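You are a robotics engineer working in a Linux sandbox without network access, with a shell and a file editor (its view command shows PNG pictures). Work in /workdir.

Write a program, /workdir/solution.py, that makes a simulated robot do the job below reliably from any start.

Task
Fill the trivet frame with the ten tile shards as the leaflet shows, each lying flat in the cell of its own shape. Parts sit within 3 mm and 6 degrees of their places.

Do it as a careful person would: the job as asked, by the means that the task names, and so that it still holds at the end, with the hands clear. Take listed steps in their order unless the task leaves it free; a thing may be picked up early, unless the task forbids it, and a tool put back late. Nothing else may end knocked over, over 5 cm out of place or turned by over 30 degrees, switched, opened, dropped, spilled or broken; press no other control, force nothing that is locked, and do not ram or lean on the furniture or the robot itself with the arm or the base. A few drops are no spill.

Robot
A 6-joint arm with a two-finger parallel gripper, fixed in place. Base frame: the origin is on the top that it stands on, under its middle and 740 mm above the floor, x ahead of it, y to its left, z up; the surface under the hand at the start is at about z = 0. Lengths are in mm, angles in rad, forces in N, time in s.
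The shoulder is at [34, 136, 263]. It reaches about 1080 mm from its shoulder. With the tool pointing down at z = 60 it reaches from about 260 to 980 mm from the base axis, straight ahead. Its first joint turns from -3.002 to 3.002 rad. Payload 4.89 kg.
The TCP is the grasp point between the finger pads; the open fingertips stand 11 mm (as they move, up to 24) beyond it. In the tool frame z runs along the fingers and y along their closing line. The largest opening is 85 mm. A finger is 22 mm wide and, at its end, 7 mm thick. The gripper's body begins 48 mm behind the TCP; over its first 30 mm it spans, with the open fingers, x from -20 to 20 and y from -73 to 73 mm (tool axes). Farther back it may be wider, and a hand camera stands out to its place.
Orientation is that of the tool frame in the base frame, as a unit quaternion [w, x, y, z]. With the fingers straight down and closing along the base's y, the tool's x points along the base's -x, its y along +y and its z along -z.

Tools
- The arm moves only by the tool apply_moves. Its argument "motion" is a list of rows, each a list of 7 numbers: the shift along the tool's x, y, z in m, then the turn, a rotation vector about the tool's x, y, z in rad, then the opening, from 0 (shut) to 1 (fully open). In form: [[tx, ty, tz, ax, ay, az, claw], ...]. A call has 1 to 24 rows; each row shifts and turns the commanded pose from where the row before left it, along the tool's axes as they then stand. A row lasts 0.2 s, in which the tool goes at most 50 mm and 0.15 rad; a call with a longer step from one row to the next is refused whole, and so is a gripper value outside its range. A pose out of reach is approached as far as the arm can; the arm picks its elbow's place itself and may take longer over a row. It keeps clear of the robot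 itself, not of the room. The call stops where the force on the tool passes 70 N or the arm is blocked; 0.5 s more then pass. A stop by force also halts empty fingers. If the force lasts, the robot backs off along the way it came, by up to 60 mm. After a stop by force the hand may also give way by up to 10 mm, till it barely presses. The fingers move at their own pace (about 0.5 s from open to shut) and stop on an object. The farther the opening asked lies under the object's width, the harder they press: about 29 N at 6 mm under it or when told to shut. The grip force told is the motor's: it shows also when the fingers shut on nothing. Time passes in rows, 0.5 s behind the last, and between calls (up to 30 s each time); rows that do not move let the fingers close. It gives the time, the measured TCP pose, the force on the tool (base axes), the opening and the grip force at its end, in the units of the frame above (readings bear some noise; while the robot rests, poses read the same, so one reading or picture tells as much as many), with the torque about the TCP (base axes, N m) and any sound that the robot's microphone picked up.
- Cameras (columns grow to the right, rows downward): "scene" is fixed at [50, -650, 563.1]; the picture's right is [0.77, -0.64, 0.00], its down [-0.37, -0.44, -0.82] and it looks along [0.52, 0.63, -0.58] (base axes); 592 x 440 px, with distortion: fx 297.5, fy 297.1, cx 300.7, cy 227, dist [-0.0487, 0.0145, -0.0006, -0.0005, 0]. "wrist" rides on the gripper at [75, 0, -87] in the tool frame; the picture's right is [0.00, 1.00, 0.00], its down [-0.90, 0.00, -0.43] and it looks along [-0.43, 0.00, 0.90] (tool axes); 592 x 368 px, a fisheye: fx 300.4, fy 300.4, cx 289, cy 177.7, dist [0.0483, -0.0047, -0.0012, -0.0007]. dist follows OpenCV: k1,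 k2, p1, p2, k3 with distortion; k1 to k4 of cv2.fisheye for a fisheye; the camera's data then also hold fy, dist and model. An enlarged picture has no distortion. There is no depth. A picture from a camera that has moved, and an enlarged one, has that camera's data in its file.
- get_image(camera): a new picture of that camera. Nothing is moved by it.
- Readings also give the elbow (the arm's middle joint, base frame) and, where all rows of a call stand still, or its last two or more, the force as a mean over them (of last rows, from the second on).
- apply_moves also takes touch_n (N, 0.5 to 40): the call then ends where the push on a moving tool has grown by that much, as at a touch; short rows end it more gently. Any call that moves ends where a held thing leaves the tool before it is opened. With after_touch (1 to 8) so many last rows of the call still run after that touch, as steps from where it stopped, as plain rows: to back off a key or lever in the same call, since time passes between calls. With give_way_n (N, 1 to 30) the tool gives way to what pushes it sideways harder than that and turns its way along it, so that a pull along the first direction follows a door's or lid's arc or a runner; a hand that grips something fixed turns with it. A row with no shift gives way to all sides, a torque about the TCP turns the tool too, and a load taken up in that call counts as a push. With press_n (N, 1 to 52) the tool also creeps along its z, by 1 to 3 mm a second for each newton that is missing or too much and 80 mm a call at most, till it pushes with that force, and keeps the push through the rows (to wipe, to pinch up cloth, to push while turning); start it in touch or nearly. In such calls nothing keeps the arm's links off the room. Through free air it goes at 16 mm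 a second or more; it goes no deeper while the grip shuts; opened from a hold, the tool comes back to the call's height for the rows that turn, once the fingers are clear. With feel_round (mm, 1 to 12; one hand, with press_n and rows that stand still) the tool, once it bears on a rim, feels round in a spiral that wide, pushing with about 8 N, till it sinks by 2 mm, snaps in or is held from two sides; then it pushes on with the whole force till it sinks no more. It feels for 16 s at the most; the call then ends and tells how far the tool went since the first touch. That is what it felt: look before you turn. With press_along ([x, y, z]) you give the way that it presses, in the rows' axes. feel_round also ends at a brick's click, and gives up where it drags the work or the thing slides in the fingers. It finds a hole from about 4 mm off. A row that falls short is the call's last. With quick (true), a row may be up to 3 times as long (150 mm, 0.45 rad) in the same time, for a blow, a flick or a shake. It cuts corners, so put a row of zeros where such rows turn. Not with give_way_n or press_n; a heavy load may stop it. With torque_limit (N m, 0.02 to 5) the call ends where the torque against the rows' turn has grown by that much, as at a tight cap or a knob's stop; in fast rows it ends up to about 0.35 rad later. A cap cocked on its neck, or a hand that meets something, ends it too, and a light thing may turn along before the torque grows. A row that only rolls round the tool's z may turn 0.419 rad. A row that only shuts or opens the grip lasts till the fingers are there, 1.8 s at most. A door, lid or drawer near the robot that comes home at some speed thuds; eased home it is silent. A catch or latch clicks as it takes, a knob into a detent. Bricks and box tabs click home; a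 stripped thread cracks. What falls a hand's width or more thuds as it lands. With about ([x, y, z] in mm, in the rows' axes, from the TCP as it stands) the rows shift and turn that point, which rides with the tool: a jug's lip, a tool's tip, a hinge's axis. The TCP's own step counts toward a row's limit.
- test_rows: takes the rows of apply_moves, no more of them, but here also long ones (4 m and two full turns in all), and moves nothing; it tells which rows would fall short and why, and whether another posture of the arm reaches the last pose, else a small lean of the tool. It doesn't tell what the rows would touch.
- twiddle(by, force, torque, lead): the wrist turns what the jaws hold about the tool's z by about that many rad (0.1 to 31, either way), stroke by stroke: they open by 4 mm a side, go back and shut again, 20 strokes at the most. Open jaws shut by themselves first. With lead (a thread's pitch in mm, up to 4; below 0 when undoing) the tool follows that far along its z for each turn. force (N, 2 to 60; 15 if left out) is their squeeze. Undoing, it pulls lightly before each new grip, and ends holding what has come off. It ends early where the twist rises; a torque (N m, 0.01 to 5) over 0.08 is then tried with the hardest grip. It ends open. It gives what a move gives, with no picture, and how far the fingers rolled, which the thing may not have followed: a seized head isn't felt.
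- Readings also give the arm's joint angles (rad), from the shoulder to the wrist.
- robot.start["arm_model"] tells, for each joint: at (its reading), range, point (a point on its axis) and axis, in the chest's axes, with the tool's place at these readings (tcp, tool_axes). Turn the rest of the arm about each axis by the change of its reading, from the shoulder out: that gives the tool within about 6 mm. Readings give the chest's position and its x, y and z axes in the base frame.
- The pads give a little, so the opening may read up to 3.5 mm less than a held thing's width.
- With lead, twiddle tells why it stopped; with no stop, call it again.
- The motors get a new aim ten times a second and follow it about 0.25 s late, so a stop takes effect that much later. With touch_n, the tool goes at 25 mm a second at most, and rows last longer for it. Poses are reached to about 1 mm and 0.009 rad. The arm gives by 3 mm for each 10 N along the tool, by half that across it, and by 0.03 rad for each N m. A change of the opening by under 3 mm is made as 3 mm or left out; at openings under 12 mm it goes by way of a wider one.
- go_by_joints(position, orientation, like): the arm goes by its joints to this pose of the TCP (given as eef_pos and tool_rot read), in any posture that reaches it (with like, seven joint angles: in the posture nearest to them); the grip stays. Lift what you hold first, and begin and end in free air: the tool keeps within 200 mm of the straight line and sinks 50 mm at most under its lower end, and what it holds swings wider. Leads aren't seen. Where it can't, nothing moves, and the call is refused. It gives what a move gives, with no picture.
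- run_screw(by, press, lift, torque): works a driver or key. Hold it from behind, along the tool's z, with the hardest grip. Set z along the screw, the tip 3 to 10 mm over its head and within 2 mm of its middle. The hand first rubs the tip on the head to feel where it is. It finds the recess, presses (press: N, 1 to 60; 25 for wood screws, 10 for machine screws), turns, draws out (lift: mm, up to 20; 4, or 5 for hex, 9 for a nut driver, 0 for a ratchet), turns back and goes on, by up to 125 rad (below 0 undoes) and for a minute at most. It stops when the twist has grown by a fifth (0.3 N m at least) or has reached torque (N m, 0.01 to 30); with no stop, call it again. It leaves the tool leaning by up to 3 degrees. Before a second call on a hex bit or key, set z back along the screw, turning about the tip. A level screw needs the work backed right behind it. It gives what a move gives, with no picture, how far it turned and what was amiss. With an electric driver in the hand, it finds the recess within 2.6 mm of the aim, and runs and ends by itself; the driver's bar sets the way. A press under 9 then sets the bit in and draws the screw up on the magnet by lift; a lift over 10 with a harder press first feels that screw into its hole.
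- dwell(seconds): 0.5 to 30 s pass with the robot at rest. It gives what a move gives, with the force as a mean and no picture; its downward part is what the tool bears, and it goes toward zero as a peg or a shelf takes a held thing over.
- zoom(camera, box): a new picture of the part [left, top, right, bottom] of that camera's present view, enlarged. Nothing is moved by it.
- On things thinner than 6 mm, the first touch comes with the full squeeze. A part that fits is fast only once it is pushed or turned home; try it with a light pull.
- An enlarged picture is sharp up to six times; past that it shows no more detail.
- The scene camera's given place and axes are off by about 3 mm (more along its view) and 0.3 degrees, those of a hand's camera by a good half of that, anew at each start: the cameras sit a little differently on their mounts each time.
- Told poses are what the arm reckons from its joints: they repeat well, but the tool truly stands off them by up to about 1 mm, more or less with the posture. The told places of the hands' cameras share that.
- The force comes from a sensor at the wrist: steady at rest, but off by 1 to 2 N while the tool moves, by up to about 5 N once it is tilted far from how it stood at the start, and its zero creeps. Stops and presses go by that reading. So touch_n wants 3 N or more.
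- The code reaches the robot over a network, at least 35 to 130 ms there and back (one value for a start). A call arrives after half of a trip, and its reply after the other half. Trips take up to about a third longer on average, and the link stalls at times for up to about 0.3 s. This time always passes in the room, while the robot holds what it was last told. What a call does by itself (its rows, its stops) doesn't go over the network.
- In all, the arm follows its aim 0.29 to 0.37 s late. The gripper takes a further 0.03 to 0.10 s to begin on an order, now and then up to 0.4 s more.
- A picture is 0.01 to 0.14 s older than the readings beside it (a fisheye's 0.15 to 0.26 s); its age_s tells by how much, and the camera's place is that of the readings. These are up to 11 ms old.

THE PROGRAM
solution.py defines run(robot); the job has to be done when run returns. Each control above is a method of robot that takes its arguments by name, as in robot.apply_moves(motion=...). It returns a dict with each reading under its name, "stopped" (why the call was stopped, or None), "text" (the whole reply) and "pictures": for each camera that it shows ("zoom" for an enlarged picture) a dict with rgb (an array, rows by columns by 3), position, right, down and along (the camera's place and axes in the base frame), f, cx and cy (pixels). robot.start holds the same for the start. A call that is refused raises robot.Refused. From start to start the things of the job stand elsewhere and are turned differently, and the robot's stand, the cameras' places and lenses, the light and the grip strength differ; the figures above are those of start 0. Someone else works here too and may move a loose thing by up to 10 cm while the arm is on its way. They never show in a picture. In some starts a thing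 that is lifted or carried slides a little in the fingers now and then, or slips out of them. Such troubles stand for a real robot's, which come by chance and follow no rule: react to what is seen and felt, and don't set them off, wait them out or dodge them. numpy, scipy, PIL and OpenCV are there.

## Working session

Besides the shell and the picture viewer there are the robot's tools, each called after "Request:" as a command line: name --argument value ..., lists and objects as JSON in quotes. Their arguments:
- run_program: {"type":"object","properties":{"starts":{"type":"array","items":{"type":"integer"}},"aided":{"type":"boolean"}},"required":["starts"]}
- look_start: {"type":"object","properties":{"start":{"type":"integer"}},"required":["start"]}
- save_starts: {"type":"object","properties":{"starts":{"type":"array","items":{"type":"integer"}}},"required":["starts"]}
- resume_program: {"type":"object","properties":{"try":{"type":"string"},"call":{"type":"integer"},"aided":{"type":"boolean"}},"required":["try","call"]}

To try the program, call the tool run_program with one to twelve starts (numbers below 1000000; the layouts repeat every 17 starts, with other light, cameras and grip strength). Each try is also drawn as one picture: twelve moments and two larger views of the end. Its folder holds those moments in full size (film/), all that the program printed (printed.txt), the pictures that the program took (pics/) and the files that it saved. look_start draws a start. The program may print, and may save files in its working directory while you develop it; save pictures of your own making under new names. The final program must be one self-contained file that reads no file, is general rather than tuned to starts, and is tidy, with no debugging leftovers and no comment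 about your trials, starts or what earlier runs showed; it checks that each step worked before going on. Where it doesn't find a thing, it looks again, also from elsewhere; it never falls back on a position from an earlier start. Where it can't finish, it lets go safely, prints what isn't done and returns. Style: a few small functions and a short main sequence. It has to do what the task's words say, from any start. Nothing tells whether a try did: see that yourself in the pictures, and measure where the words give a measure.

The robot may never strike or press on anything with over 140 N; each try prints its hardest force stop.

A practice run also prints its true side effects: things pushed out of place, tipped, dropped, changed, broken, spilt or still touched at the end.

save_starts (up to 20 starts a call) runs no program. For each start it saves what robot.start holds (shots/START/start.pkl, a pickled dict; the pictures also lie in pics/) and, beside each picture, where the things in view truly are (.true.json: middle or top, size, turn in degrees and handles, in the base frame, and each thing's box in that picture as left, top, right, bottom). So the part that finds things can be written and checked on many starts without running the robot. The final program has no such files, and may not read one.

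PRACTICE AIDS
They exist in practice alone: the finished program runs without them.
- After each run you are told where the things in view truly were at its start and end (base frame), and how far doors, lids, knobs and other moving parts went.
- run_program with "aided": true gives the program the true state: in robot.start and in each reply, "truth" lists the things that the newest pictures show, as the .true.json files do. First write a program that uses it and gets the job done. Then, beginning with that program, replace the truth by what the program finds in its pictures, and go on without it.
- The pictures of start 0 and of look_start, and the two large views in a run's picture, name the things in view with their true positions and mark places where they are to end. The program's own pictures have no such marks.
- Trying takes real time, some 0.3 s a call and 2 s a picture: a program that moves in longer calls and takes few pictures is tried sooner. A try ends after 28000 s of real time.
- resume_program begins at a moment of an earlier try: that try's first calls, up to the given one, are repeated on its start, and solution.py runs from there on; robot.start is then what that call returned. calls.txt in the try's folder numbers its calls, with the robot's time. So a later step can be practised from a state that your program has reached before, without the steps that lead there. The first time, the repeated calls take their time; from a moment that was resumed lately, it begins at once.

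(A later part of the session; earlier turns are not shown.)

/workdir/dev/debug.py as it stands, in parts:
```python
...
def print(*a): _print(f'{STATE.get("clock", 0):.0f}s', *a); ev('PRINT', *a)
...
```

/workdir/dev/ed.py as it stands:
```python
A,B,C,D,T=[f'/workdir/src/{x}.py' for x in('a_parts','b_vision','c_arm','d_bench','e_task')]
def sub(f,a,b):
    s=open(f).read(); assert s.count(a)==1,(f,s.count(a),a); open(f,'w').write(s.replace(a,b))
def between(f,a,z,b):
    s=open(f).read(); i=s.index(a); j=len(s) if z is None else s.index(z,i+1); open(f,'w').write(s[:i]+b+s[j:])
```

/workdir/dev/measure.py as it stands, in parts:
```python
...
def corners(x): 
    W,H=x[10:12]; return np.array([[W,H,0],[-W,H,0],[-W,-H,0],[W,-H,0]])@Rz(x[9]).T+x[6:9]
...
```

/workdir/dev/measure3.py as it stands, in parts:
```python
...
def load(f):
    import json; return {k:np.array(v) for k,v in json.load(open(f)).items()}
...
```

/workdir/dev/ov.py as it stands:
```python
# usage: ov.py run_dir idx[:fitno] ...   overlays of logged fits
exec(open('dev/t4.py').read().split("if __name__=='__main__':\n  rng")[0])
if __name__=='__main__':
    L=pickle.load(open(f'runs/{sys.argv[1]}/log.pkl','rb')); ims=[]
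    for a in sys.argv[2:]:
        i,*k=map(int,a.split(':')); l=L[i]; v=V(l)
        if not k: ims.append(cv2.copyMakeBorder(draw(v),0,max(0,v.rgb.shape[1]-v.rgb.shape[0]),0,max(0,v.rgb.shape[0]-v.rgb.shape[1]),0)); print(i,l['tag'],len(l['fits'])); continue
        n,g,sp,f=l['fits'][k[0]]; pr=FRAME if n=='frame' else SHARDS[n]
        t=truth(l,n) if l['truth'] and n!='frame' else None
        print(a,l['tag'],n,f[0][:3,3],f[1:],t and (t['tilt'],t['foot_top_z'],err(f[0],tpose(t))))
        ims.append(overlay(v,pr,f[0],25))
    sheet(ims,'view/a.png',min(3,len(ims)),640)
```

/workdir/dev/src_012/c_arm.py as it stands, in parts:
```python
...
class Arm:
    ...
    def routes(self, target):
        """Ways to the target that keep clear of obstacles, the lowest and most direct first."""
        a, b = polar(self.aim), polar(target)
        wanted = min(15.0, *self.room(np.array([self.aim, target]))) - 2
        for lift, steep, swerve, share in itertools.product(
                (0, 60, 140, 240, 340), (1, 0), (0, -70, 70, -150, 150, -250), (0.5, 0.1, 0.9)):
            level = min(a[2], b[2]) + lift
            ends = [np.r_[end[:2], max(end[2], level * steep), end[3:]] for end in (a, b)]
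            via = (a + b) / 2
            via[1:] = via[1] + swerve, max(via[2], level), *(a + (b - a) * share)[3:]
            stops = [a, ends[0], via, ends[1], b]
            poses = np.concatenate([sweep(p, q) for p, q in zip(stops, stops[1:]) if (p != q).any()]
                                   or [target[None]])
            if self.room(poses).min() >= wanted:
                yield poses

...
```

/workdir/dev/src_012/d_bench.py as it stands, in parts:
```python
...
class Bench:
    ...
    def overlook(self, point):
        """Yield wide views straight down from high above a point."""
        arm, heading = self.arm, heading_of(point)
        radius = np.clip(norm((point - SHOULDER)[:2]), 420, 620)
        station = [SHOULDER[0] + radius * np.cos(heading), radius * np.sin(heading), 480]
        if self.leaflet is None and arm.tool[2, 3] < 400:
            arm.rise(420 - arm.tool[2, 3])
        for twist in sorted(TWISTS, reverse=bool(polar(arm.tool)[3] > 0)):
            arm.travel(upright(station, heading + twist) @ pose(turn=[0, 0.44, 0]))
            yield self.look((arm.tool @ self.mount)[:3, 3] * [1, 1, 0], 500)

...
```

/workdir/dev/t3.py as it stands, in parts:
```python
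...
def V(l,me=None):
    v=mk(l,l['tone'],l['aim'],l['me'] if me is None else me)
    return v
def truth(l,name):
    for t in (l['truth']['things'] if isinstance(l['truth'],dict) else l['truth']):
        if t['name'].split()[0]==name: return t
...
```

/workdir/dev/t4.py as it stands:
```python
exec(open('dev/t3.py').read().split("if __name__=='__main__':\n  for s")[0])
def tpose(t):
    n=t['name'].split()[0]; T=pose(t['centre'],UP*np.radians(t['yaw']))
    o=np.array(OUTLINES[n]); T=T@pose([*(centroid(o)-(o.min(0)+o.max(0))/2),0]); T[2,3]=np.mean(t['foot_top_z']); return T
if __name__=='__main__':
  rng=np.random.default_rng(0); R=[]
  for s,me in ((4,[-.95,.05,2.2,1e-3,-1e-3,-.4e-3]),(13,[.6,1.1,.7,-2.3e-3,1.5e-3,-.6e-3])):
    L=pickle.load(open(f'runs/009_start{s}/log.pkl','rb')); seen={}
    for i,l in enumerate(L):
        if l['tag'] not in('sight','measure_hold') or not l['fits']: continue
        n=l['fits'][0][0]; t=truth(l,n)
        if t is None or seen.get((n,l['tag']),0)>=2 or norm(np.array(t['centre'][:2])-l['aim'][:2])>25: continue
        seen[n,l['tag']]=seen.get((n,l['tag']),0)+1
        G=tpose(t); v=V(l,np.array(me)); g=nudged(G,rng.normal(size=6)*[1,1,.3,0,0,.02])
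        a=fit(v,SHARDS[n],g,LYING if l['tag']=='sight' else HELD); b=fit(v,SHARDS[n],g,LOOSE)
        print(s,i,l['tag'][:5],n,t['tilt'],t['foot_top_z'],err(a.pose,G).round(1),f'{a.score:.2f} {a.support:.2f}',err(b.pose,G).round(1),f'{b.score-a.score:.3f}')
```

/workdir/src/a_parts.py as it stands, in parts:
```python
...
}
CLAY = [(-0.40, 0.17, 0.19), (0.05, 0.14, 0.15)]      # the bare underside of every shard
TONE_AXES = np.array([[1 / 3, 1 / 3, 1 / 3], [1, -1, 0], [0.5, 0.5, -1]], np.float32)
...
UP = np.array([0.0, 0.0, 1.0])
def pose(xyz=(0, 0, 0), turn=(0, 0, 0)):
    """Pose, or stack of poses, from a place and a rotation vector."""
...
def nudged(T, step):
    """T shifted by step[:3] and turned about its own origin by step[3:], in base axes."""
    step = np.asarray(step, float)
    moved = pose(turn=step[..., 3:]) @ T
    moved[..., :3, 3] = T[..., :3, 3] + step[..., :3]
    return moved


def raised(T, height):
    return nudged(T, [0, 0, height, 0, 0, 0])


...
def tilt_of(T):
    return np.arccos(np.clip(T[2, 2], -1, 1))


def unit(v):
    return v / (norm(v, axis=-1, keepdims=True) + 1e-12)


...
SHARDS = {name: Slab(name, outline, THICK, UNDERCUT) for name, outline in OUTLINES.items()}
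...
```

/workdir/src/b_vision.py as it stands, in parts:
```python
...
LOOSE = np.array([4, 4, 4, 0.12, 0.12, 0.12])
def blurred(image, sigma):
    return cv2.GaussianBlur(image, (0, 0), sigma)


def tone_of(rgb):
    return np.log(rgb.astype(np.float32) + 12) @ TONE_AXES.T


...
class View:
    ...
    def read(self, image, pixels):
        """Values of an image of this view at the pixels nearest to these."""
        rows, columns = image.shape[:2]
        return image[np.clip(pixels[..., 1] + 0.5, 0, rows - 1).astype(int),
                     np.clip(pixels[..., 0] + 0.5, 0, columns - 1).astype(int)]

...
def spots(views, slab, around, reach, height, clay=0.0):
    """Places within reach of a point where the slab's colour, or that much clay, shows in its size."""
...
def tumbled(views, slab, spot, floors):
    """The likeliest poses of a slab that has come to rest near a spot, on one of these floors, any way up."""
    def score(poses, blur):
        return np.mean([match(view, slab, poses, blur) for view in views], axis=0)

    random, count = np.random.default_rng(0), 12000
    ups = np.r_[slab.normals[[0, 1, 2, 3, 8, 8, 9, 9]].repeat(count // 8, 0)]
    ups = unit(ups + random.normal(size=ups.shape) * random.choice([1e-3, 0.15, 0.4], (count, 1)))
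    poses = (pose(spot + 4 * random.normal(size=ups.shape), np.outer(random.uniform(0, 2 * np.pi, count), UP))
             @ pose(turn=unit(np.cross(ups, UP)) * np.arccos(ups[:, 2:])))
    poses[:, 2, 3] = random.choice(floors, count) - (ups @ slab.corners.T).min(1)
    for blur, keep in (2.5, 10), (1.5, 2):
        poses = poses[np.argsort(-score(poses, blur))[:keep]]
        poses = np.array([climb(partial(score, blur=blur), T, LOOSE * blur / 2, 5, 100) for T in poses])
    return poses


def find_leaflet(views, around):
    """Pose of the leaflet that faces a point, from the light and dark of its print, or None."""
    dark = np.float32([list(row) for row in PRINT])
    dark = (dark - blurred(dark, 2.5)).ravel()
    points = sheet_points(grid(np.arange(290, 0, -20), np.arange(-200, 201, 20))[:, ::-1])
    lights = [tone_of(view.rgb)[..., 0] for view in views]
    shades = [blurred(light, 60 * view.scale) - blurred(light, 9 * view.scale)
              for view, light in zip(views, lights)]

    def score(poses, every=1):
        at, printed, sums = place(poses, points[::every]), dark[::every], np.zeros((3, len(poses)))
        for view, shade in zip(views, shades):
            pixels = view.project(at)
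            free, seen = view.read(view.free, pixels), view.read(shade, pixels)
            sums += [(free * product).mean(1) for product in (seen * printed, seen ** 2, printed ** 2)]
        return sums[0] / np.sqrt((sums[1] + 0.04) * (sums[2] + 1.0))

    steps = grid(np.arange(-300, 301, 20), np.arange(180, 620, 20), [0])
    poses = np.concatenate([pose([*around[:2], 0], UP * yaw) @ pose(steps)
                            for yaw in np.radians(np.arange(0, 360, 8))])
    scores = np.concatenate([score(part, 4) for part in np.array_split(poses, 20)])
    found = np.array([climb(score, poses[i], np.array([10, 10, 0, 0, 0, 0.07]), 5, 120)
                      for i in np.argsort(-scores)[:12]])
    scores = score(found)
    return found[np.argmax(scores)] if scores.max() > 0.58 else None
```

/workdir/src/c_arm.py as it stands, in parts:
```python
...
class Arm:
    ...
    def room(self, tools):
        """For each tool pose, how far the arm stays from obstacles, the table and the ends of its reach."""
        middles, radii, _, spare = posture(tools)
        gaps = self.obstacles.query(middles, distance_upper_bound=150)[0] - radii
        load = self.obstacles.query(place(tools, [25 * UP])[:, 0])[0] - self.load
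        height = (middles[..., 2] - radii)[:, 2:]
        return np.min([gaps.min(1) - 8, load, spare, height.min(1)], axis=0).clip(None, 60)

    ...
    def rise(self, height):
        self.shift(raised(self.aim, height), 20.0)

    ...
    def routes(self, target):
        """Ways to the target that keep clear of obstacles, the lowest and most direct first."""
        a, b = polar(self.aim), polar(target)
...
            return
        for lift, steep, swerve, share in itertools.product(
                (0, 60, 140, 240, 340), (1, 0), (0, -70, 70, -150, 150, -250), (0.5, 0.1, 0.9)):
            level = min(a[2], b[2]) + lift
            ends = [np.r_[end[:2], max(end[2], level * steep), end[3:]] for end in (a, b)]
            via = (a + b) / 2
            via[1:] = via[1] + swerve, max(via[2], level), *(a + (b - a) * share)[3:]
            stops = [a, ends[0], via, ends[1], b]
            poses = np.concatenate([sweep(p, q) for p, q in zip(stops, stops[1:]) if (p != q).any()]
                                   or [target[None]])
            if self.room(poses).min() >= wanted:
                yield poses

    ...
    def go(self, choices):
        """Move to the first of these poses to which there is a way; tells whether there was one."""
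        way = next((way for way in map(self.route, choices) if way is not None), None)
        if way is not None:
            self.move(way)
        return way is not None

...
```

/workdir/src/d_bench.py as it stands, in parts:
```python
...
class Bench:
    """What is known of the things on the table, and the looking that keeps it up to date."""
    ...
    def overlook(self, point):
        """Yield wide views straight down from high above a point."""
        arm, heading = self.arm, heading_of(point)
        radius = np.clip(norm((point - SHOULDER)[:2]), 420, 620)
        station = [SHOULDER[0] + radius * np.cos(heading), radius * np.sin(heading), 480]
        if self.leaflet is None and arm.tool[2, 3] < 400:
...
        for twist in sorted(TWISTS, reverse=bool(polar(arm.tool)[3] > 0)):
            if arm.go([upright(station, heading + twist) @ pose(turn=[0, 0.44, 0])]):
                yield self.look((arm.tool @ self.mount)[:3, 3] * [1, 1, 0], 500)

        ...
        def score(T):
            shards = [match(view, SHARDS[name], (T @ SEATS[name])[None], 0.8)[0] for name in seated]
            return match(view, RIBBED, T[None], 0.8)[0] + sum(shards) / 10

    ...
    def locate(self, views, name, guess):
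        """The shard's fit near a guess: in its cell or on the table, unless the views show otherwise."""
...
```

```bash
cd /workdir && python3 - <<'E'
exec(open('dev/ed.py').read())
sub(C,'''        wanted = min(15.0, *self.room(np.array([self.aim, target]))) - 2
''','''        here, there = self.room(np.array([self.aim, target]))
        wanted = min(15.0, here, max(there, 0.0)) - 2
        if there < wanted:
            return
''')
sub(D,'''            arm.rise(420 - arm.tool[2, 3])
''','''            arm.go(raised(arm.aim, level - arm.tool[2, 3]) for level in (420, 360, 320) if level > arm.tool[2, 3])
''')
E
python3 dev/ov.py 013_start209 20 21 22 23 24 25
```

```text
20 clues 0
21 examine 6
22 circle 0
23 circle 0
24 circle 0
25 circle 0
```

View /workdir/view/a.png

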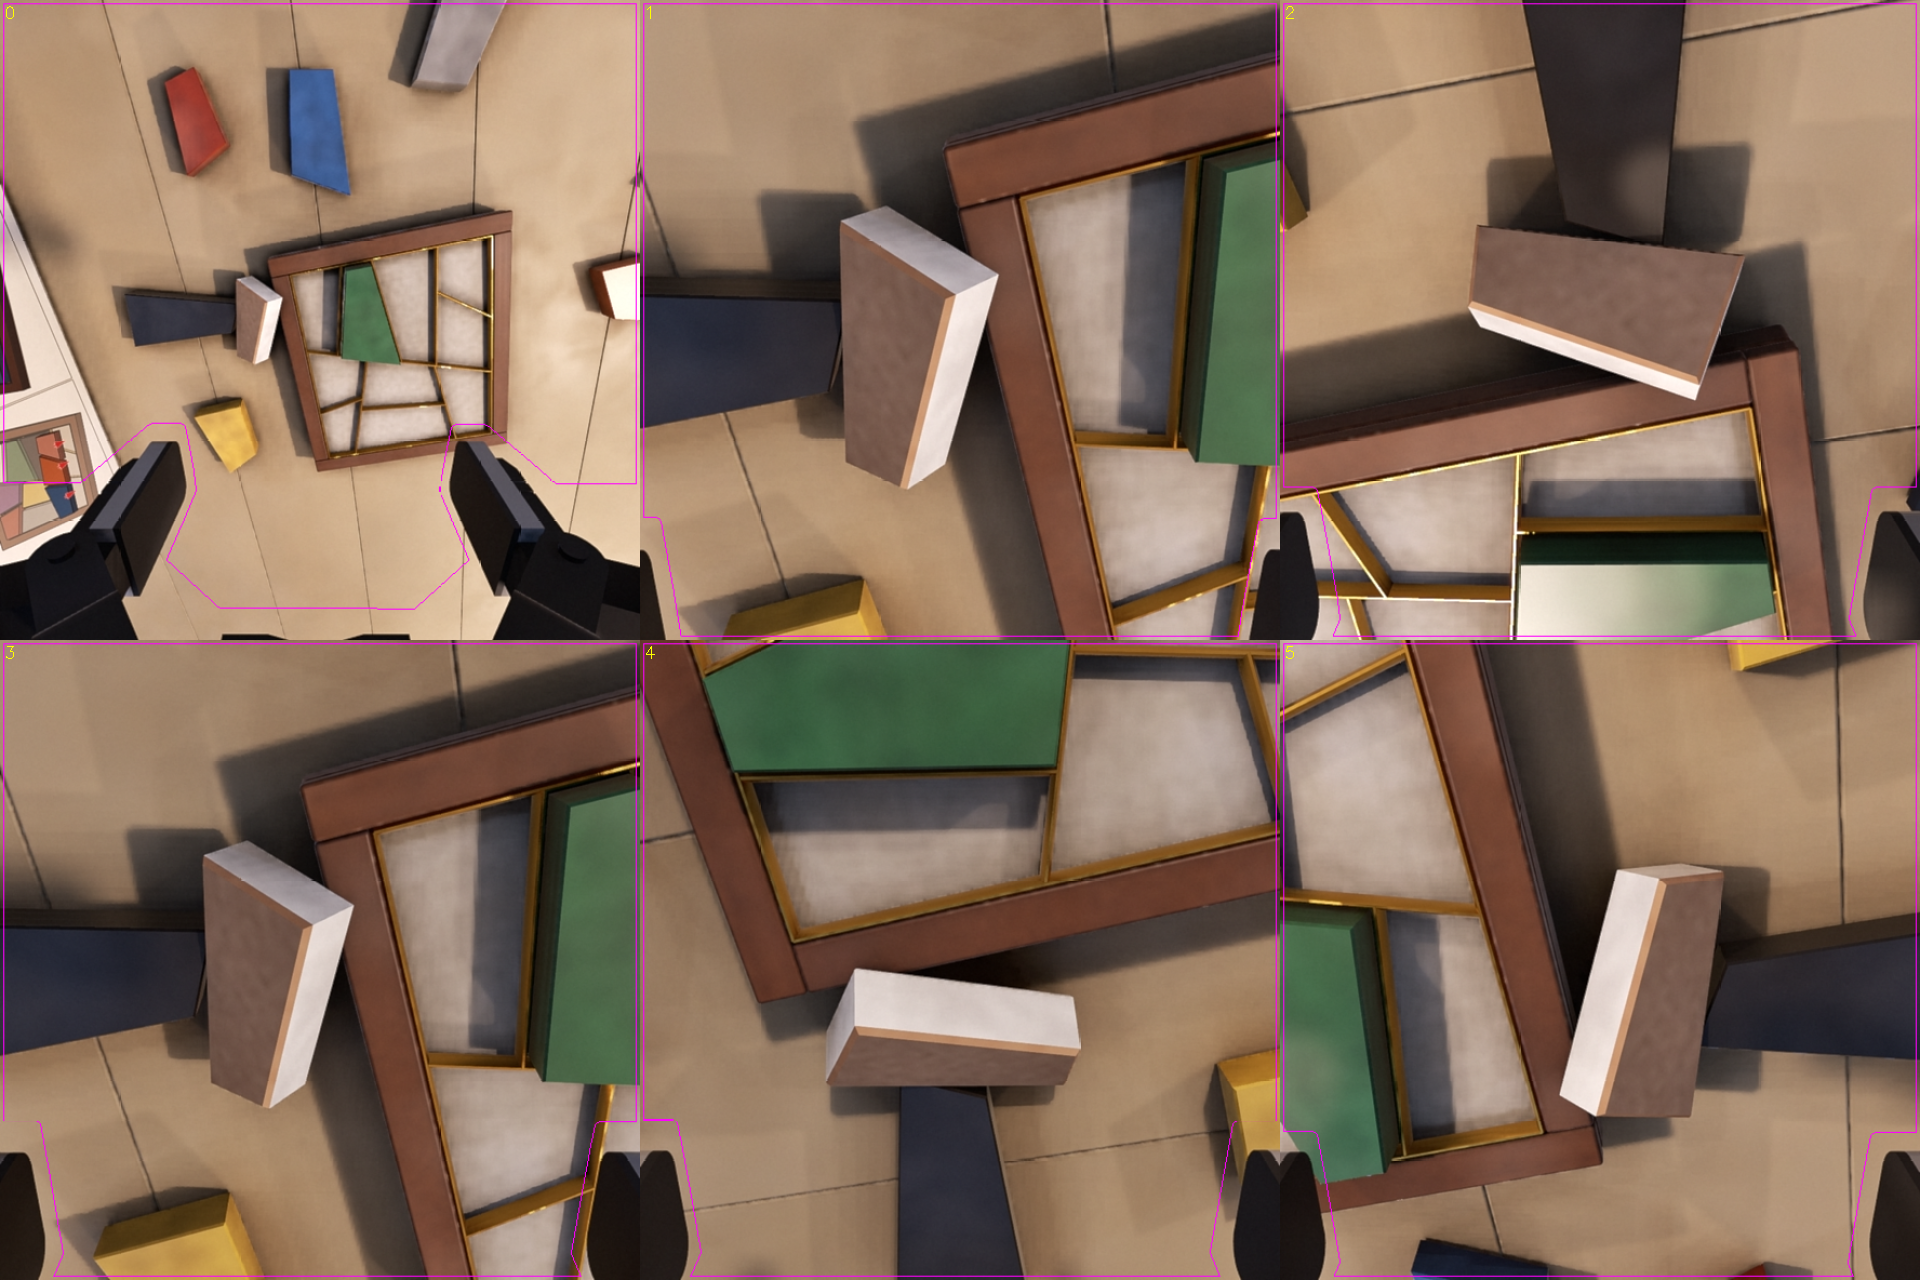

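```bash
cd /workdir && cat > dev/t17.py <<'E'
exec(open('dev/t4.py').read().split("if __name__=='__main__':\n  rng")[0]); exec(open('src/c_arm.py').read()+open('src/d_bench.py').read())
L=pickle.load(open('runs/013_start209/log.pkl','rb')); ls=L[21:26]; vs=[V(l) for l in ls]; sh=SHARDS['white']
k=vs[0].rgb.shape[1]/640
print([(vs[i].read(tone_of(blurred(vs[i].rgb,3)),np.array([p])*k)[0]-vs[i].table_tone) for i,p in((0,(245,340)),(1,(330,290)),(3,(330,428)),(0,(310,340)))])
O=pickle.load(open('dev/odd.pkl','rb'))
if len(O)==48: O.append((209,'white',truth(ls[0],'white'),[{k:v for k,v in l.items() if k!='fits'} for l in ls])); pickle.dump(O,open('dev/odd.pkl','wb'))
b=Bench.__new__(Bench); b.frame=ls[0]['frame']; pt=ls[0]['aim']
sp=spots(vs,sh,pt,45,20,.6); print(pt,sp)
for d in ([0,0,0],[8,0,0],[0,8,0],[-8,8,0]):
    t0=time.time(); F=[b.locate(vs,'white',T) for T in tumbled(vs,sh,sp[0]+d,[0,16,22,33])]
    print([(f.pose[:3,3].round(),round(np.degrees(tilt_of(f.pose))),round(f.score,2),round(f.support,2)) for f in F],round(time.time()-t0))
E
python3 dev/t17.py
```

```text
[array([-0.39,  0.09, -0.02], dtype=float32), array([-0.37,  0.09, -0.03], dtype=float32), array([-0.51,  0.09, -0.03], dtype=float32), array([ 0.37, -0.1 , -0.21], dtype=float32)]
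[ 411.35 -296.01   20.  ] [[ 404.39 -294.97   20.  ]]
[(array([ 413., -306.,   24.]), 72, np.float64(0.25), np.float64(0.4)), (array([ 419., -297.,   13.]), 90, np.float64(0.21), np.float64(0.34))] 7
[(array([ 435., -293.,   13.]), 90, np.float64(0.15), np.float64(0.27)), (array([ 419., -294.,   14.]), 90, np.float64(0.21), np.float64(0.38))] 6
[(array([ 410., -294.,   13.]), 90, np.float64(0.2), np.float64(0.36)), (array([ 412., -291.,   28.]), 90, np.float64(0.17), np.float64(0.29))] 6
[(array([ 409., -290.,   28.]), 90, np.float64(0.16), np.float64(0.29)), (array([ 408., -289.,   32.]), 90, np.float64(0.19), np.float64(0.33))] 6
```

```bash
cd /workdir && python3 - <<'E'
exec(open('dev/ed.py').read())
sub(A,'CLAY = [(-0.40, 0.17, 0.19), (0.05, 0.14, 0.15)]     ','CLAY = [(-0.50, 0.09, -0.02), (-0.20, 0.15, 0.17), (0.05, 0.14, 0.15)]    ')
between(B,'    random, count = np.random.default_rng(0), 12000','def find_leaflet','''    random, count = np.random.default_rng(0), 16000
    ups = slab.normals[[0, 1, 2, 3, 8, 8, 9, 9]].repeat(count // 8, 0)
    ups = unit(ups + random.normal(size=ups.shape) * random.choice([1e-3, 0.2, 0.5], (count, 1)))
    poses = (pose(spot + 9 * random.normal(size=ups.shape), np.outer(random.uniform(0, 2 * np.pi, count), UP))
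             @ pose(turn=unit(np.cross(ups, UP)) * np.arccos(ups[:, 2:])))
    poses[:, 2, 3] = random.choice(floors, count) - (ups @ slab.corners.T).min(1)
    for blur, keep, tries in (3.0, 300, 12), (3.0, 100, 24), (2.0, 30, 60), (2.0, 10, 100), (1.2, 2, 200):
        poses = poses[np.argsort(-score(poses, blur))[:keep]]
        near = nudged(poses[:, None], random.normal(size=(keep, tries, 6)) * LOOSE * blur / 4)
        near[:, 0] = poses
        poses = near[np.arange(keep), score(near.reshape(-1, 4, 4), blur).reshape(keep, -1).argmax(1)]
    return poses


''')
E
export OMP_NUM_THREADS=1 OPENBLAS_NUM_THREADS=1; python3 dev/t17.py
```

```text
[array([-0.39,  0.09, -0.02], dtype=float32), array([-0.37,  0.09, -0.03], dtype=float32), array([-0.51,  0.09, -0.03], dtype=float32), array([ 0.37, -0.1 , -0.21], dtype=float32)]
[ 411.35 -296.01   20.  ] [[ 404.39 -302.97   20.  ]]Traceback (most recent call last):
  File "/workdir/dev/t17.py", line 10, in <module>
    t0=time.time(); F=[b.locate(vs,'white',T) for T in tumbled(vs,sh,sp[0]+d,[0,16,22,33])]
                                                       ~~~~~~~^^^^^^^^^^^^^^^^^^^^^^^^^^^^
  File "<string>", line 519, in tumbled
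  File "<string>", line 94, in nudged
  File "<string>", line 81, in pose
  File "scipy/spatial/transform/_rotation.pyx", line 1280, in scipy.spatial.transform._rotation.Rotation.from_rotvec
ValueError: Expected `rot_vec` to have shape (3,) or (N, 3), got (300, 12, 3)
```

```bash
cd /workdir && python3 - <<'E'
exec(open('dev/ed.py').read())
between(B,'        poses = poses[np.argsort(-score(poses, blur))[:keep]]','def find_leaflet','''        poses = poses[np.argsort(-score(poses, blur))[:keep]].repeat(tries, 0)
        steps = random.normal(size=(len(poses), 6)) * LOOSE * blur / 4
        steps[::tries] = 0
        poses = nudged(poses, steps)
        poses = poses[np.arange(keep) * tries + score(poses, blur).reshape(keep, tries).argmax(1)]
    return poses


''')
E
export OMP_NUM_THREADS=1 OPENBLAS_NUM_THREADS=1; python3 dev/t17.py
```

```text
[array([-0.39,  0.09, -0.02], dtype=float32), array([-0.37,  0.09, -0.03], dtype=float32), array([-0.51,  0.09, -0.03], dtype=float32), array([ 0.37, -0.1 , -0.21], dtype=float32)]
[ 411.35 -296.01   20.  ] [[ 404.39 -302.97   20.  ]]
[(array([ 407., -309.,   19.]), 142, np.float64(0.56), np.float64(0.94)), (array([ 408., -305.,   21.]), 64, np.float64(0.28), np.float64(0.42))] 8
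[(array([ 407., -309.,   19.]), 142, np.float64(0.56), np.float64(0.94)), (array([ 407., -309.,   19.]), 142, np.float64(0.55), np.float64(0.94))] 8
[(array([ 407., -309.,   19.]), 142, np.float64(0.56), np.float64(0.94)), (array([ 407., -309.,   19.]), 142, np.float64(0.5), np.float64(0.95))] 7
[(array([ 407., -257.,    8.]), 0, np.float64(0.27), np.float64(0.59)), (array([ 408., -307.,   27.]), 56, np.float64(0.31), np.float64(0.58))] 8
```

```bash
cd /workdir && export OMP_NUM_THREADS=1 OPENBLAS_NUM_THREADS=1; (python3 dev/t14.py 0 2 > /tmp/a0.txt 2>&1 & python3 dev/t14.py 1 2 > /tmp/a1.txt 2>&1; wait); cat /tmp/a0.txt /tmp/a1.txt | sort -n | awk '{print}' | grep -E "BAD|NOSPOT|\['0\.[0-4]" ; wc -l /tmp/a0.txt /tmp/a1.txt; for s in 103 326; do grep -E "PRINT|FAULT|STOP|FORCE|SOUND|drag|pick .*tilt ([1-9]|[1-9][0-9])\.|set_aside|cpu" runs/013_start$s/events.txt | cut -c1-150; done
```

```text
5 207 pink 5 T 90 [0.0, 53.0] | fit 90 -0.0 52.0 spot err 4.0 ['0.30/0.58', '0.28/0.49']  6+3s
10 207 orange 5 T 180 [22.0, 39.0] | fit 180 22.0 39.0 spot err 3.0 ['0.47/0.83', '0.47/0.82']  6+3s
12 207 pink 5 T 180 [0.0, 17.0] | fit 180 -0.0 17.0 spot err 1.0 ['0.42/0.74', '0.42/0.72']  6+3s
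26 102 white 4 T 6 [16.0, 40.0] | fit 6 17.0 41.0 spot err 8.0 ['0.49/0.92', '0.49/0.92']  5+2s
28 102 yellow 4 T 12 [14.0, 42.0] | fit 12 17.0 42.0 spot err 3.0 ['0.48/0.90', '0.48/0.89']  5+3s
39 109 yellow 4 T 3 [20.0, 41.0] | fit 4 20.0 43.0 spot err 2.0 ['0.46/0.85', '0.46/0.85']  5+3s
40 109 yellow 4 T 9 [17.0, 45.0] | fit 9 18.0 45.0 spot err 2.0 ['0.47/0.81', '0.47/0.80']  5+3s
43 109 pink 4 T 14 [16.0, 46.0] | fit 12 17.0 43.0 spot err 4.0 ['0.44/0.94', '0.44/0.94']  5+2s
  15 /tmp/a0.txt
  16 /tmp/a1.txt
  31 total
   75 pick white [  45.  -288.5   29.1] yaw -58.6 tilt 30.0 T0[0, 17] w 28 o 40
   82 set_aside [  44.6 -288.4   74.3] 27.5
  107 FAULT white [ 0.8 -4.   0.   0.   0.  -4.4]
  131 FAULT purple [ 1.8 -3.6  0.   0.   0.   2.1]
  156 FAULT red [-1.6  2.4  0.   0.   0.  -0.1]
  235 FAULT yellow [ 5.3  2.2  0.   0.   0.  -0.4]
  277 drag yellow [ 407.9 -468.3  101.4] 84.7
  377 pick yellow [ 402.1 -474.4   51.3] yaw -70.2 tilt 4.8 T10[13, 41] w 37 o 78
  384 STOP stopped in row 1: the held thing left the tool [402.6, -475.1, 56.5] 27.9 [0.7, 0.1, 2.2]
  385 PRINT yellow shard: the fingers did not close on it
  387 drag yellow [ 402.3 -475.2   85.4] 85.3
  442 FAULT grey [0.5 2.6 0.  0.  0.  0.5]
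  501 FAULT pink [0.4 3.9 0.  0.  0.  1.4]
  542 drag pink [ 310.6 -421.1  103.9] 85.3
  642 pick pink [ 312.7 -428.7   52.8] yaw -104.8 tilt 12.8 T13[16, 40] w 40 o 52
  692 pick orange [ 269.2 -163.9   30.1] yaw -51.2 tilt 20.0 T0[0, 17] w 38 o 50
  699 set_aside [ 268.9 -163.4   74.5] 38.4
  747 FAULT blue [ 2.3  1.2  0.   0.   0.  -0.1]
  776 PRINT All ten shards lie in their cells.
  776 cpu 171 real 1037 calls 301 pics 156
   60 FAULT drop green [ 523.  -292.3   79.4] 10
   60 PRINT green shard: dropped on purpose
  156 PRINT white shard: the fingers did not close on it
  236 FAULT drop purple [ 414.3 -345.4   77.4] 2
  236 PRINT purple shard: dropped on purpose
  323 STOP stopped in row 4: the held thing left the tool [529.3, -457.3, 79.8] 24.4 [0.2, 0.1, 0.1]
  323 PRINT black shard: stopped in row 4: the held thing left the tool
  361 FAULT drop black [ 455.5 -348.    79.8] 9
  361 PRINT black shard: dropped on purpose
  450 STOP stopped in row 4: the held thing left the tool [624.9, -420.9, 80.4] 28.3 [-0.3, 0.7, 0.5]
  450 PRINT yellow shard: stopped in row 4: the held thing left the tool
  495 FAULT drop yellow [ 512.1 -315.3   76.7] 3
  495 PRINT yellow shard: dropped on purpose
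  561 pick yellow [ 542.9 -339.2   48.3] yaw -19.9 tilt 30.1 T31[-6, 48] w 37 o 49
  614 pick grey [ 305.5 -121.3   30.3] yaw -81.7 tilt 20.0 T0[0, 17] w 36 o 48
  620 set_aside [ 305.7 -121.3   75.1] 35.2
  676 FAULT drop pink [ 304.5 -284.1   80. ] 17
  676 PRINT pink shard: dropped on purpose
  771 FAULT drop orange [ 503.1 -251.3   77.9] 0
  771 PRINT orange shard: dropped on purpose
  812 STOP stopped in row 4: the held thing left the tool [483.2, -245.3, 78.0] 29.2 [0.4, 0.7, -0.1]
  812 PRINT orange shard: stopped in row 4: the held thing left the tool
  909 PRINT All ten shards lie in their cells.
  909 cpu 222 real 1179 calls 349 pics 182
```

```bash
cd /workdir && awk '$1>=135 && $1<=200' runs/013_start326/events.txt | cut -c1-175; echo; awk '($1>=235 && $1<=420) || ($1>=501 && $1<=660)' runs/013_start103/events.txt | grep -v "measure_hold\| frame " | awk '!/genexpr/ || !s[$2]++' | cut -c1-175
```

```text
  149   #31 sight white [450.4 -62.9   8.5] yaw -57.2 tilt 0.0 d [ 0.6 -0.8  0. ] [0. 0. 0.] near 0.60 far 0.61 sup 1.00  T0[0, 17]
  149 pick white [447.  -55.7  35.3] yaw 116.9 tilt 0.0 T0[0, 17] w 28 o 40
  156 PRINT white shard: the fingers did not close on it
  156 recover [446.5 -55.9  35.9] 39.1
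  160   #32 sight white [447.1 -60.9   8.5] yaw -54.8 tilt 0.0 d [-3.2  2.1  0. ] [-0.  -0.   2.4] near 0.11 far 0.12 sup 0.06  T0[0, 17]
  160 examine white [448.1 -55.8  80. ] 85.2
  174   #33 <genexpr> white [450.7 -63.5   8.5] yaw -56.6 tilt 0.0 d [ 0.4 -0.6  0. ] [-0.  -0.   0.6] near 0.09 far 0.09 sup 0.02  T0[0, 17]
  174 seek white [450.7 -63.1 102.7] 85.2
  177 examine white [450.4 -63.1 220. ] 85.2
  191   #39 <genexpr> white [515.4 -45.6   8.5] yaw -3.8 tilt 0.0 d [ -9.   -0.7 -11.5] [-0.  -0.  -3.8] near 0.15 far 0.14 sup 0.17  T0[0, 17]
  191   #39 <genexpr> white [520.  -44.6   8.5] yaw -66.6 tilt 0.0 d [ 0.1  0.4 -0.5] [ 1.  -0.1 -0.2] near 0.57 far 0.59 sup 1.00  T0[0, 17]
  191   #39 <genexpr> white [520.  -44.6   8.5] yaw -66.6 tilt 0.0 d [-0.3 -0.2 -1. ] [-1.1  3.4 -0.3] near 0.57 far 0.59 sup 1.00  T0[0, 17]

  235 FAULT yellow [ 5.3  2.2  0.   0.   0.  -0.4]
  240 release at [ 5.   2.3  6.9  0.   0.2 -0.3] tips z 33.3
  245   #51 sight yellow [ 406.1 -476.6   30. ] yaw -179.7 tilt 8.1 d [4.5 0.9 5.5] [-0.3 -8.1  0.2] near 0.30 far 0.60 sup 1.00 LOOSE T9[15, 41]
  245 examine yellow [ 407.8 -467.4  101.2] 84.7
  258   #52 <genexpr> yellow [ 406.1 -476.4   29. ] yaw -179.7 tilt 8.9 d [4.5 1.1 4.5] [-0.1 -8.8  0.3] near 0.28 far 0.54 sup 0.97 LOOSE T9[15, 41]
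  277 drag yellow [ 407.9 -468.3  101.4] 84.7
  309   #65 sight yellow [ 403.7 -476.3   28.5] yaw -178.9 tilt 9.5 d [2.1 1.2 4.1] [-1.1 -9.4  0.8] near 0.33 far 0.57 sup 1.00 LOOSE T10[13, 41]
  309 examine yellow [ 380.  -475.5  106.1] 84.7
  324   #66 <genexpr> yellow [ 403.7 -476.3   28. ] yaw -178.5 tilt 9.4 d [2.1 1.2 3.6] [-2.2 -9.2  1.2] near 0.34 far 0.54 sup 0.98 LOOSE T10[13, 41]
  347   #71 sight yellow [ 403.5 -475.2   29.3] yaw -178.2 tilt 10.2 d [-0.3  1.1  1.3] [-0.8 -0.4  0.2] near 0.39 far 0.64 sup 1.00 LOOSE T10[13, 41]
  347 examine yellow [ 402.  -473.9   95.5] 84.7
  363   #72 <genexpr> yellow [ 403.7 -476.2   28.4] yaw -178.4 tilt 8.9 d [-0.1  0.1  0.3] [0.1 0.7 0.1] near 0.33 far 0.56 sup 0.97 LOOSE T10[13, 41]
  377 pick yellow [ 402.1 -474.4   51.3] yaw -70.2 tilt 4.8 T10[13, 41] w 37 o 78
  384 STOP stopped in row 1: the held thing left the tool [402.6, -475.1, 56.5] 27.9 [0.7, 0.1, 2.2]
  385 PRINT yellow shard: the fingers did not close on it
  385 recover [ 402.4 -475.    56.2] 78.5
  387 drag yellow [ 402.3 -475.2   85.4] 85.3
  501 FAULT pink [0.4 3.9 0.  0.  0.  1.4]
  506 release at [ 1.3  3.5  6.9 -0.1 -0.   1.4] tips z 34.5
  511   #100 sight pink [ 319.  -419.4   29.5] yaw -178.1 tilt 11.3 d [1.3 3.2 5. ] [11.3 -0.1  1.2] near 0.28 far 0.54 sup 1.00 LOOSE T11[16, 39]
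  511 examine pink [ 310.5 -421.5  103. ] 85.3
  526   #101 <genexpr> pink [ 319.1 -419.9   29.2] yaw -178.3 tilt 11.4 d [1.5 2.8 4.8] [11.4  0.7  1. ] near 0.24 far 0.51 sup 0.99 LOOSE T11[16, 39]
  542 drag pink [ 310.6 -421.1  103.9] 85.3
  575   #114 sight pink [ 316.3 -416.1   28.9] yaw -177.5 tilt 12.7 d [-1.3  6.7  4.5] [12.7  0.2  1.7] near 0.24 far 0.53 sup 1.00 LOOSE T13[16, 40]
  575 examine pink [ 377.  -476.1  106. ] 84.7
  590   #115 <genexpr> pink [ 316.4 -416.    29.7] yaw -177.9 tilt 12.6 d [-1.2  6.8  5.2] [12.6  0.4  1.3] near 0.20 far 0.53 sup 0.99 LOOSE T13[16, 40]
  613   #120 sight pink [ 316.4 -416.    30.7] yaw -178.0 tilt 13.6 d [0.1 0.  1.1] [ 0.7  0.4 -0.2] near 0.35 far 0.61 sup 1.00 LOOSE T13[16, 40]
  613 examine pink [ 312.3 -428.6   98.4] 84.7
  628   #121 <genexpr> pink [ 316.3 -415.9   29.3] yaw -177.9 tilt 12.8 d [ 0.   0.1 -0.3] [-0.  -0.1 -0. ] near 0.20 far 0.57 sup 0.98 LOOSE T13[16, 40]
  642 pick pink [ 312.7 -428.7   52.8] yaw -104.8 tilt 12.8 T13[16, 40] w 40 o 52
  649   opening 42.5
  656 release at [-0.  -0.1  5.2  0.   0.  -0.1] tips z 33.2
  660   #129 sight pink [ 317.3 -422.2   26.9] yaw -179.5 tilt 0.6 d [-0.3  0.6  2.5] [ 0.3  0.4 -0.2] near 0.50 far 0.60 sup 1.00 LOOSE T0[16, 33]
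  660 examine pink [ 313.8 -430.3  100.3] 85.3
```

```bash
cd /workdir && for s in 410 417; do echo == $s; grep -E "PRINT|FAULT|STOP|FORCE|SOUND|drag|pick .*tilt ([1-9]|[1-9][0-9])\.|pick .*T(90|180)|examine|seek|cpu" runs/013_start$s/events.txt | cut -c1-130; done;  awk '($1>=505 && $1<=545)' runs/013_start417/events.txt | cut -c1-175
```

```text
== 410
   48 FAULT turn green 40.0
   52 pick green [ 805.6 -304.2   27. ] yaw 73.0 tilt 40.0 T0[0, 17] w 33 o 45
   71 PRINT green shard: turned on purpose to 94
   73 seek green [ 755.  -327.8   85. ] 85.1
   75 examine green [ 776.4 -306.   220.3] 85.1
  104 pick green [ 780.5 -302.4   89.6] yaw -45.2 tilt 0.0 T90[0, 78] w 17 o 29
  153 FAULT turn white 59.99999999999999
  158 pick white [ 652.4 -235.9   23.4] yaw -31.2 tilt 60.0 T0[0, 17] w 28 o 40
  176 PRINT white shard: turned on purpose to 104
  178 seek white [ 605.9 -212.6   84.4] 84.8
  181 examine white [ 636.6 -225.2  220.2] 84.8
  212 pick white [ 629.8 -214.9   23.4] yaw -18.8 tilt 60.0 T180[0, 17] w 28 o 40
  232 examine white [ 589.6 -212.    92.2] 84.8
  364 FAULT turn yellow 40.0
  368 pick yellow [ 519.5 -112.1   26.7] yaw 72.0 tilt 40.0 T0[0, 17] w 37 o 49
  387 PRINT yellow shard: turned on purpose to 94
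  389 seek yellow [ 414.5 -166.7   89.5] 85.1
  392 examine yellow [ 438.2 -143.4  219.7] 85.1
  420 pick yellow [ 438.5 -139.4   77.5] yaw -43.2 tilt 0.0 T90[-10, 66] w 17 o 29
  444 examine yellow [ 467.9 -132.9   79.4] 85.1
  522 pick pink [ 116.9 -274.6   30.9] yaw 105.6 tilt 10.0 T0[0, 17] w 40 o 52
  592 FAULT turn blue 59.99999999999999
  597 pick blue [ 267.6 -304.7   23.2] yaw 29.3 tilt 60.0 T0[0, 17] w 33 o 45
  615 PRINT blue shard: turned on purpose to 110
  617 seek blue [ 256.6 -326.6   84.5] 85.1
  620 examine blue [ 277.5 -304.6  219.9] 85.1
  650 pick blue [ 278.5 -306.2   23.2] yaw 44.1 tilt 60.0 T180[0, 17] w 33 o 45
  670 examine blue [ 268.4 -313.7   90. ] 85.1
  746 PRINT All ten shards lie in their cells.
  746 cpu 147 real 959 calls 321 pics 133
== 417
   80 FAULT turn white 40.0
   84 pick white [ 805.9 -444.9   27.3] yaw 61.0 tilt 40.0 T0[0, 17] w 28 o 40
  104 PRINT white shard: turned on purpose to 96
  106 seek white [ 734.8 -445.2   84.9] 85.1
  108 examine white [ 764.8 -433.2  220.6] 85.1
  137 pick white [ 743.1 -402.2   46.3] yaw -52.8 tilt 0.0 T90[0, 33] w 17 o 29
  156 examine white [ 748.  -393.1   81.5] 85.1
  211 seek purple [ 552.5 -129.8  101.7] 85.1
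  226 examine purple [ 623.9 -141.7  479.8] 85.1
  261 examine purple [ 499.6 -330.9  479.4] 85.1
  365 FAULT turn yellow 59.99999999999999
  374 pick yellow [ 435.2 -330.1   23.1] yaw 68.1 tilt 60.0 T0[0, 17] w 37 o 49
  393 PRINT yellow shard: turned on purpose to 114
  395 seek yellow [ 430.8 -388.3   87. ] 85.1
  398 examine yellow [ 444.6 -354.7  220.7] 85.1
  430 pick yellow [ 442.2 -362.4   23.1] yaw 67.8 tilt 60.0 T180[0, 17] w 37 o 49
  451 examine yellow [ 453.  -380.7   82.9] 85.1
  523 PRINT grey shard: it cannot be made out in the fingers
  590 FAULT turn orange 40.0
  594 pick orange [ 692.8 -331.6   26.7] yaw 19.2 tilt 40.0 T0[0, 17] w 38 o 50
  613 PRINT orange shard: turned on purpose to 90
  615 seek orange [ 731.3 -285.1   88.6] 85.1
  617 examine orange [ 705.9 -294.   220.3] 85.1
  646 pick orange [ 700.7 -295.6   63.3] yaw -57.8 tilt 0.0 T90[-11, 63] w 17 o 29
  665 examine orange [ 678.5 -312.8   94.9] 85.1
  732 FAULT turn blue 59.99999999999999
  736 pick blue [ 216.6 -404.6   23.2] yaw -31.3 tilt 60.0 T0[0, 17] w 33 o 45
  757 PRINT blue shard: turned on purpose to 110
  759 seek blue [ 204.4 -417.1   85.1] 85.1
  761 examine blue [ 224.9 -395.7  220.7] 85.1
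  788 pick blue [ 199.4 -425.9   23.2] yaw -133.1 tilt 60.0 T180[0, 17] w 33 o 45
  810 examine blue [ 247.6 -372.4   80.3] 85.1
  887 PRINT All ten shards lie in their cells.
  887 cpu 170 real 1106 calls 347 pics 157
  507   #92 sight yellow [ 632.5 -161.7   24.7] yaw 118.1 tilt 0.3 d [-0.2 -1.   0.2] [ 0.1 -0.3  0.3] near 0.58 far 0.63 sup 1.00  T0[16, 33]
  511   #93 sight grey [ 292.3 -259.8    8.5] yaw -91.7 tilt 0.0 d [1.3 0.4 0. ] [-0.  -0.  -0.8] near 0.49 far 0.52 sup 0.94  T0[0, 17]
  511 pick grey [ 284.3 -259.8   34.7] yaw -4.4 tilt 0.0 T0[0, 17] w 36 o 48
  518   #94 measure_hold grey [ 292.1 -260.1   53.4] yaw -91.7 tilt 1.0 d [ 0.1 -1.   0.2] [-0.6 -0.8  0. ] near 0.53 far 0.54 sup 0.97  T0[45, 62]
  518   opening 35.6
  523   #95 frame [-0.1  0.2 -0.1] 0.67 1.00
  523   #96 measure_hold grey [ 651.3 -197.7   51.4] yaw 117.8 tilt 0.3 d [ 1.1 -0.1  0. ] [-0.2  0.1 -0. ] near 0.40 far 0.40 sup 0.81  T1[42, 61]
  523 PRINT grey shard: it cannot be made out in the fingers
  523 recover [ 656.4 -193.9   77.1] 35.6
  523 set_aside [ 656.4 -193.9   77.1] 35.6
  531 release at [ 0.   0.  -0.1  0.2  0.   0. ] tips z 10.9
  537   #97 sight grey [ 606.8 -354.8    8.5] yaw 115.2 tilt 0.0 d [1.4 0.1 0. ] [-0.   0.   0.1] near 0.56 far 0.58 sup 0.98  T0[0, 17]
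  537 pick grey [ 614.  -351.1   34.7] yaw -157.5 tilt 0.0 T0[0, 17] w 36 o 48
  544   #98 measure_hold grey [ 606.3 -355.    52.8] yaw 115.3 tilt 1.0 d [-0.2 -0.4 -0.3] [0.  1.  0.1] near 0.51 far 0.51 sup 1.00  T0[45, 62]
  544   opening 35.6
```

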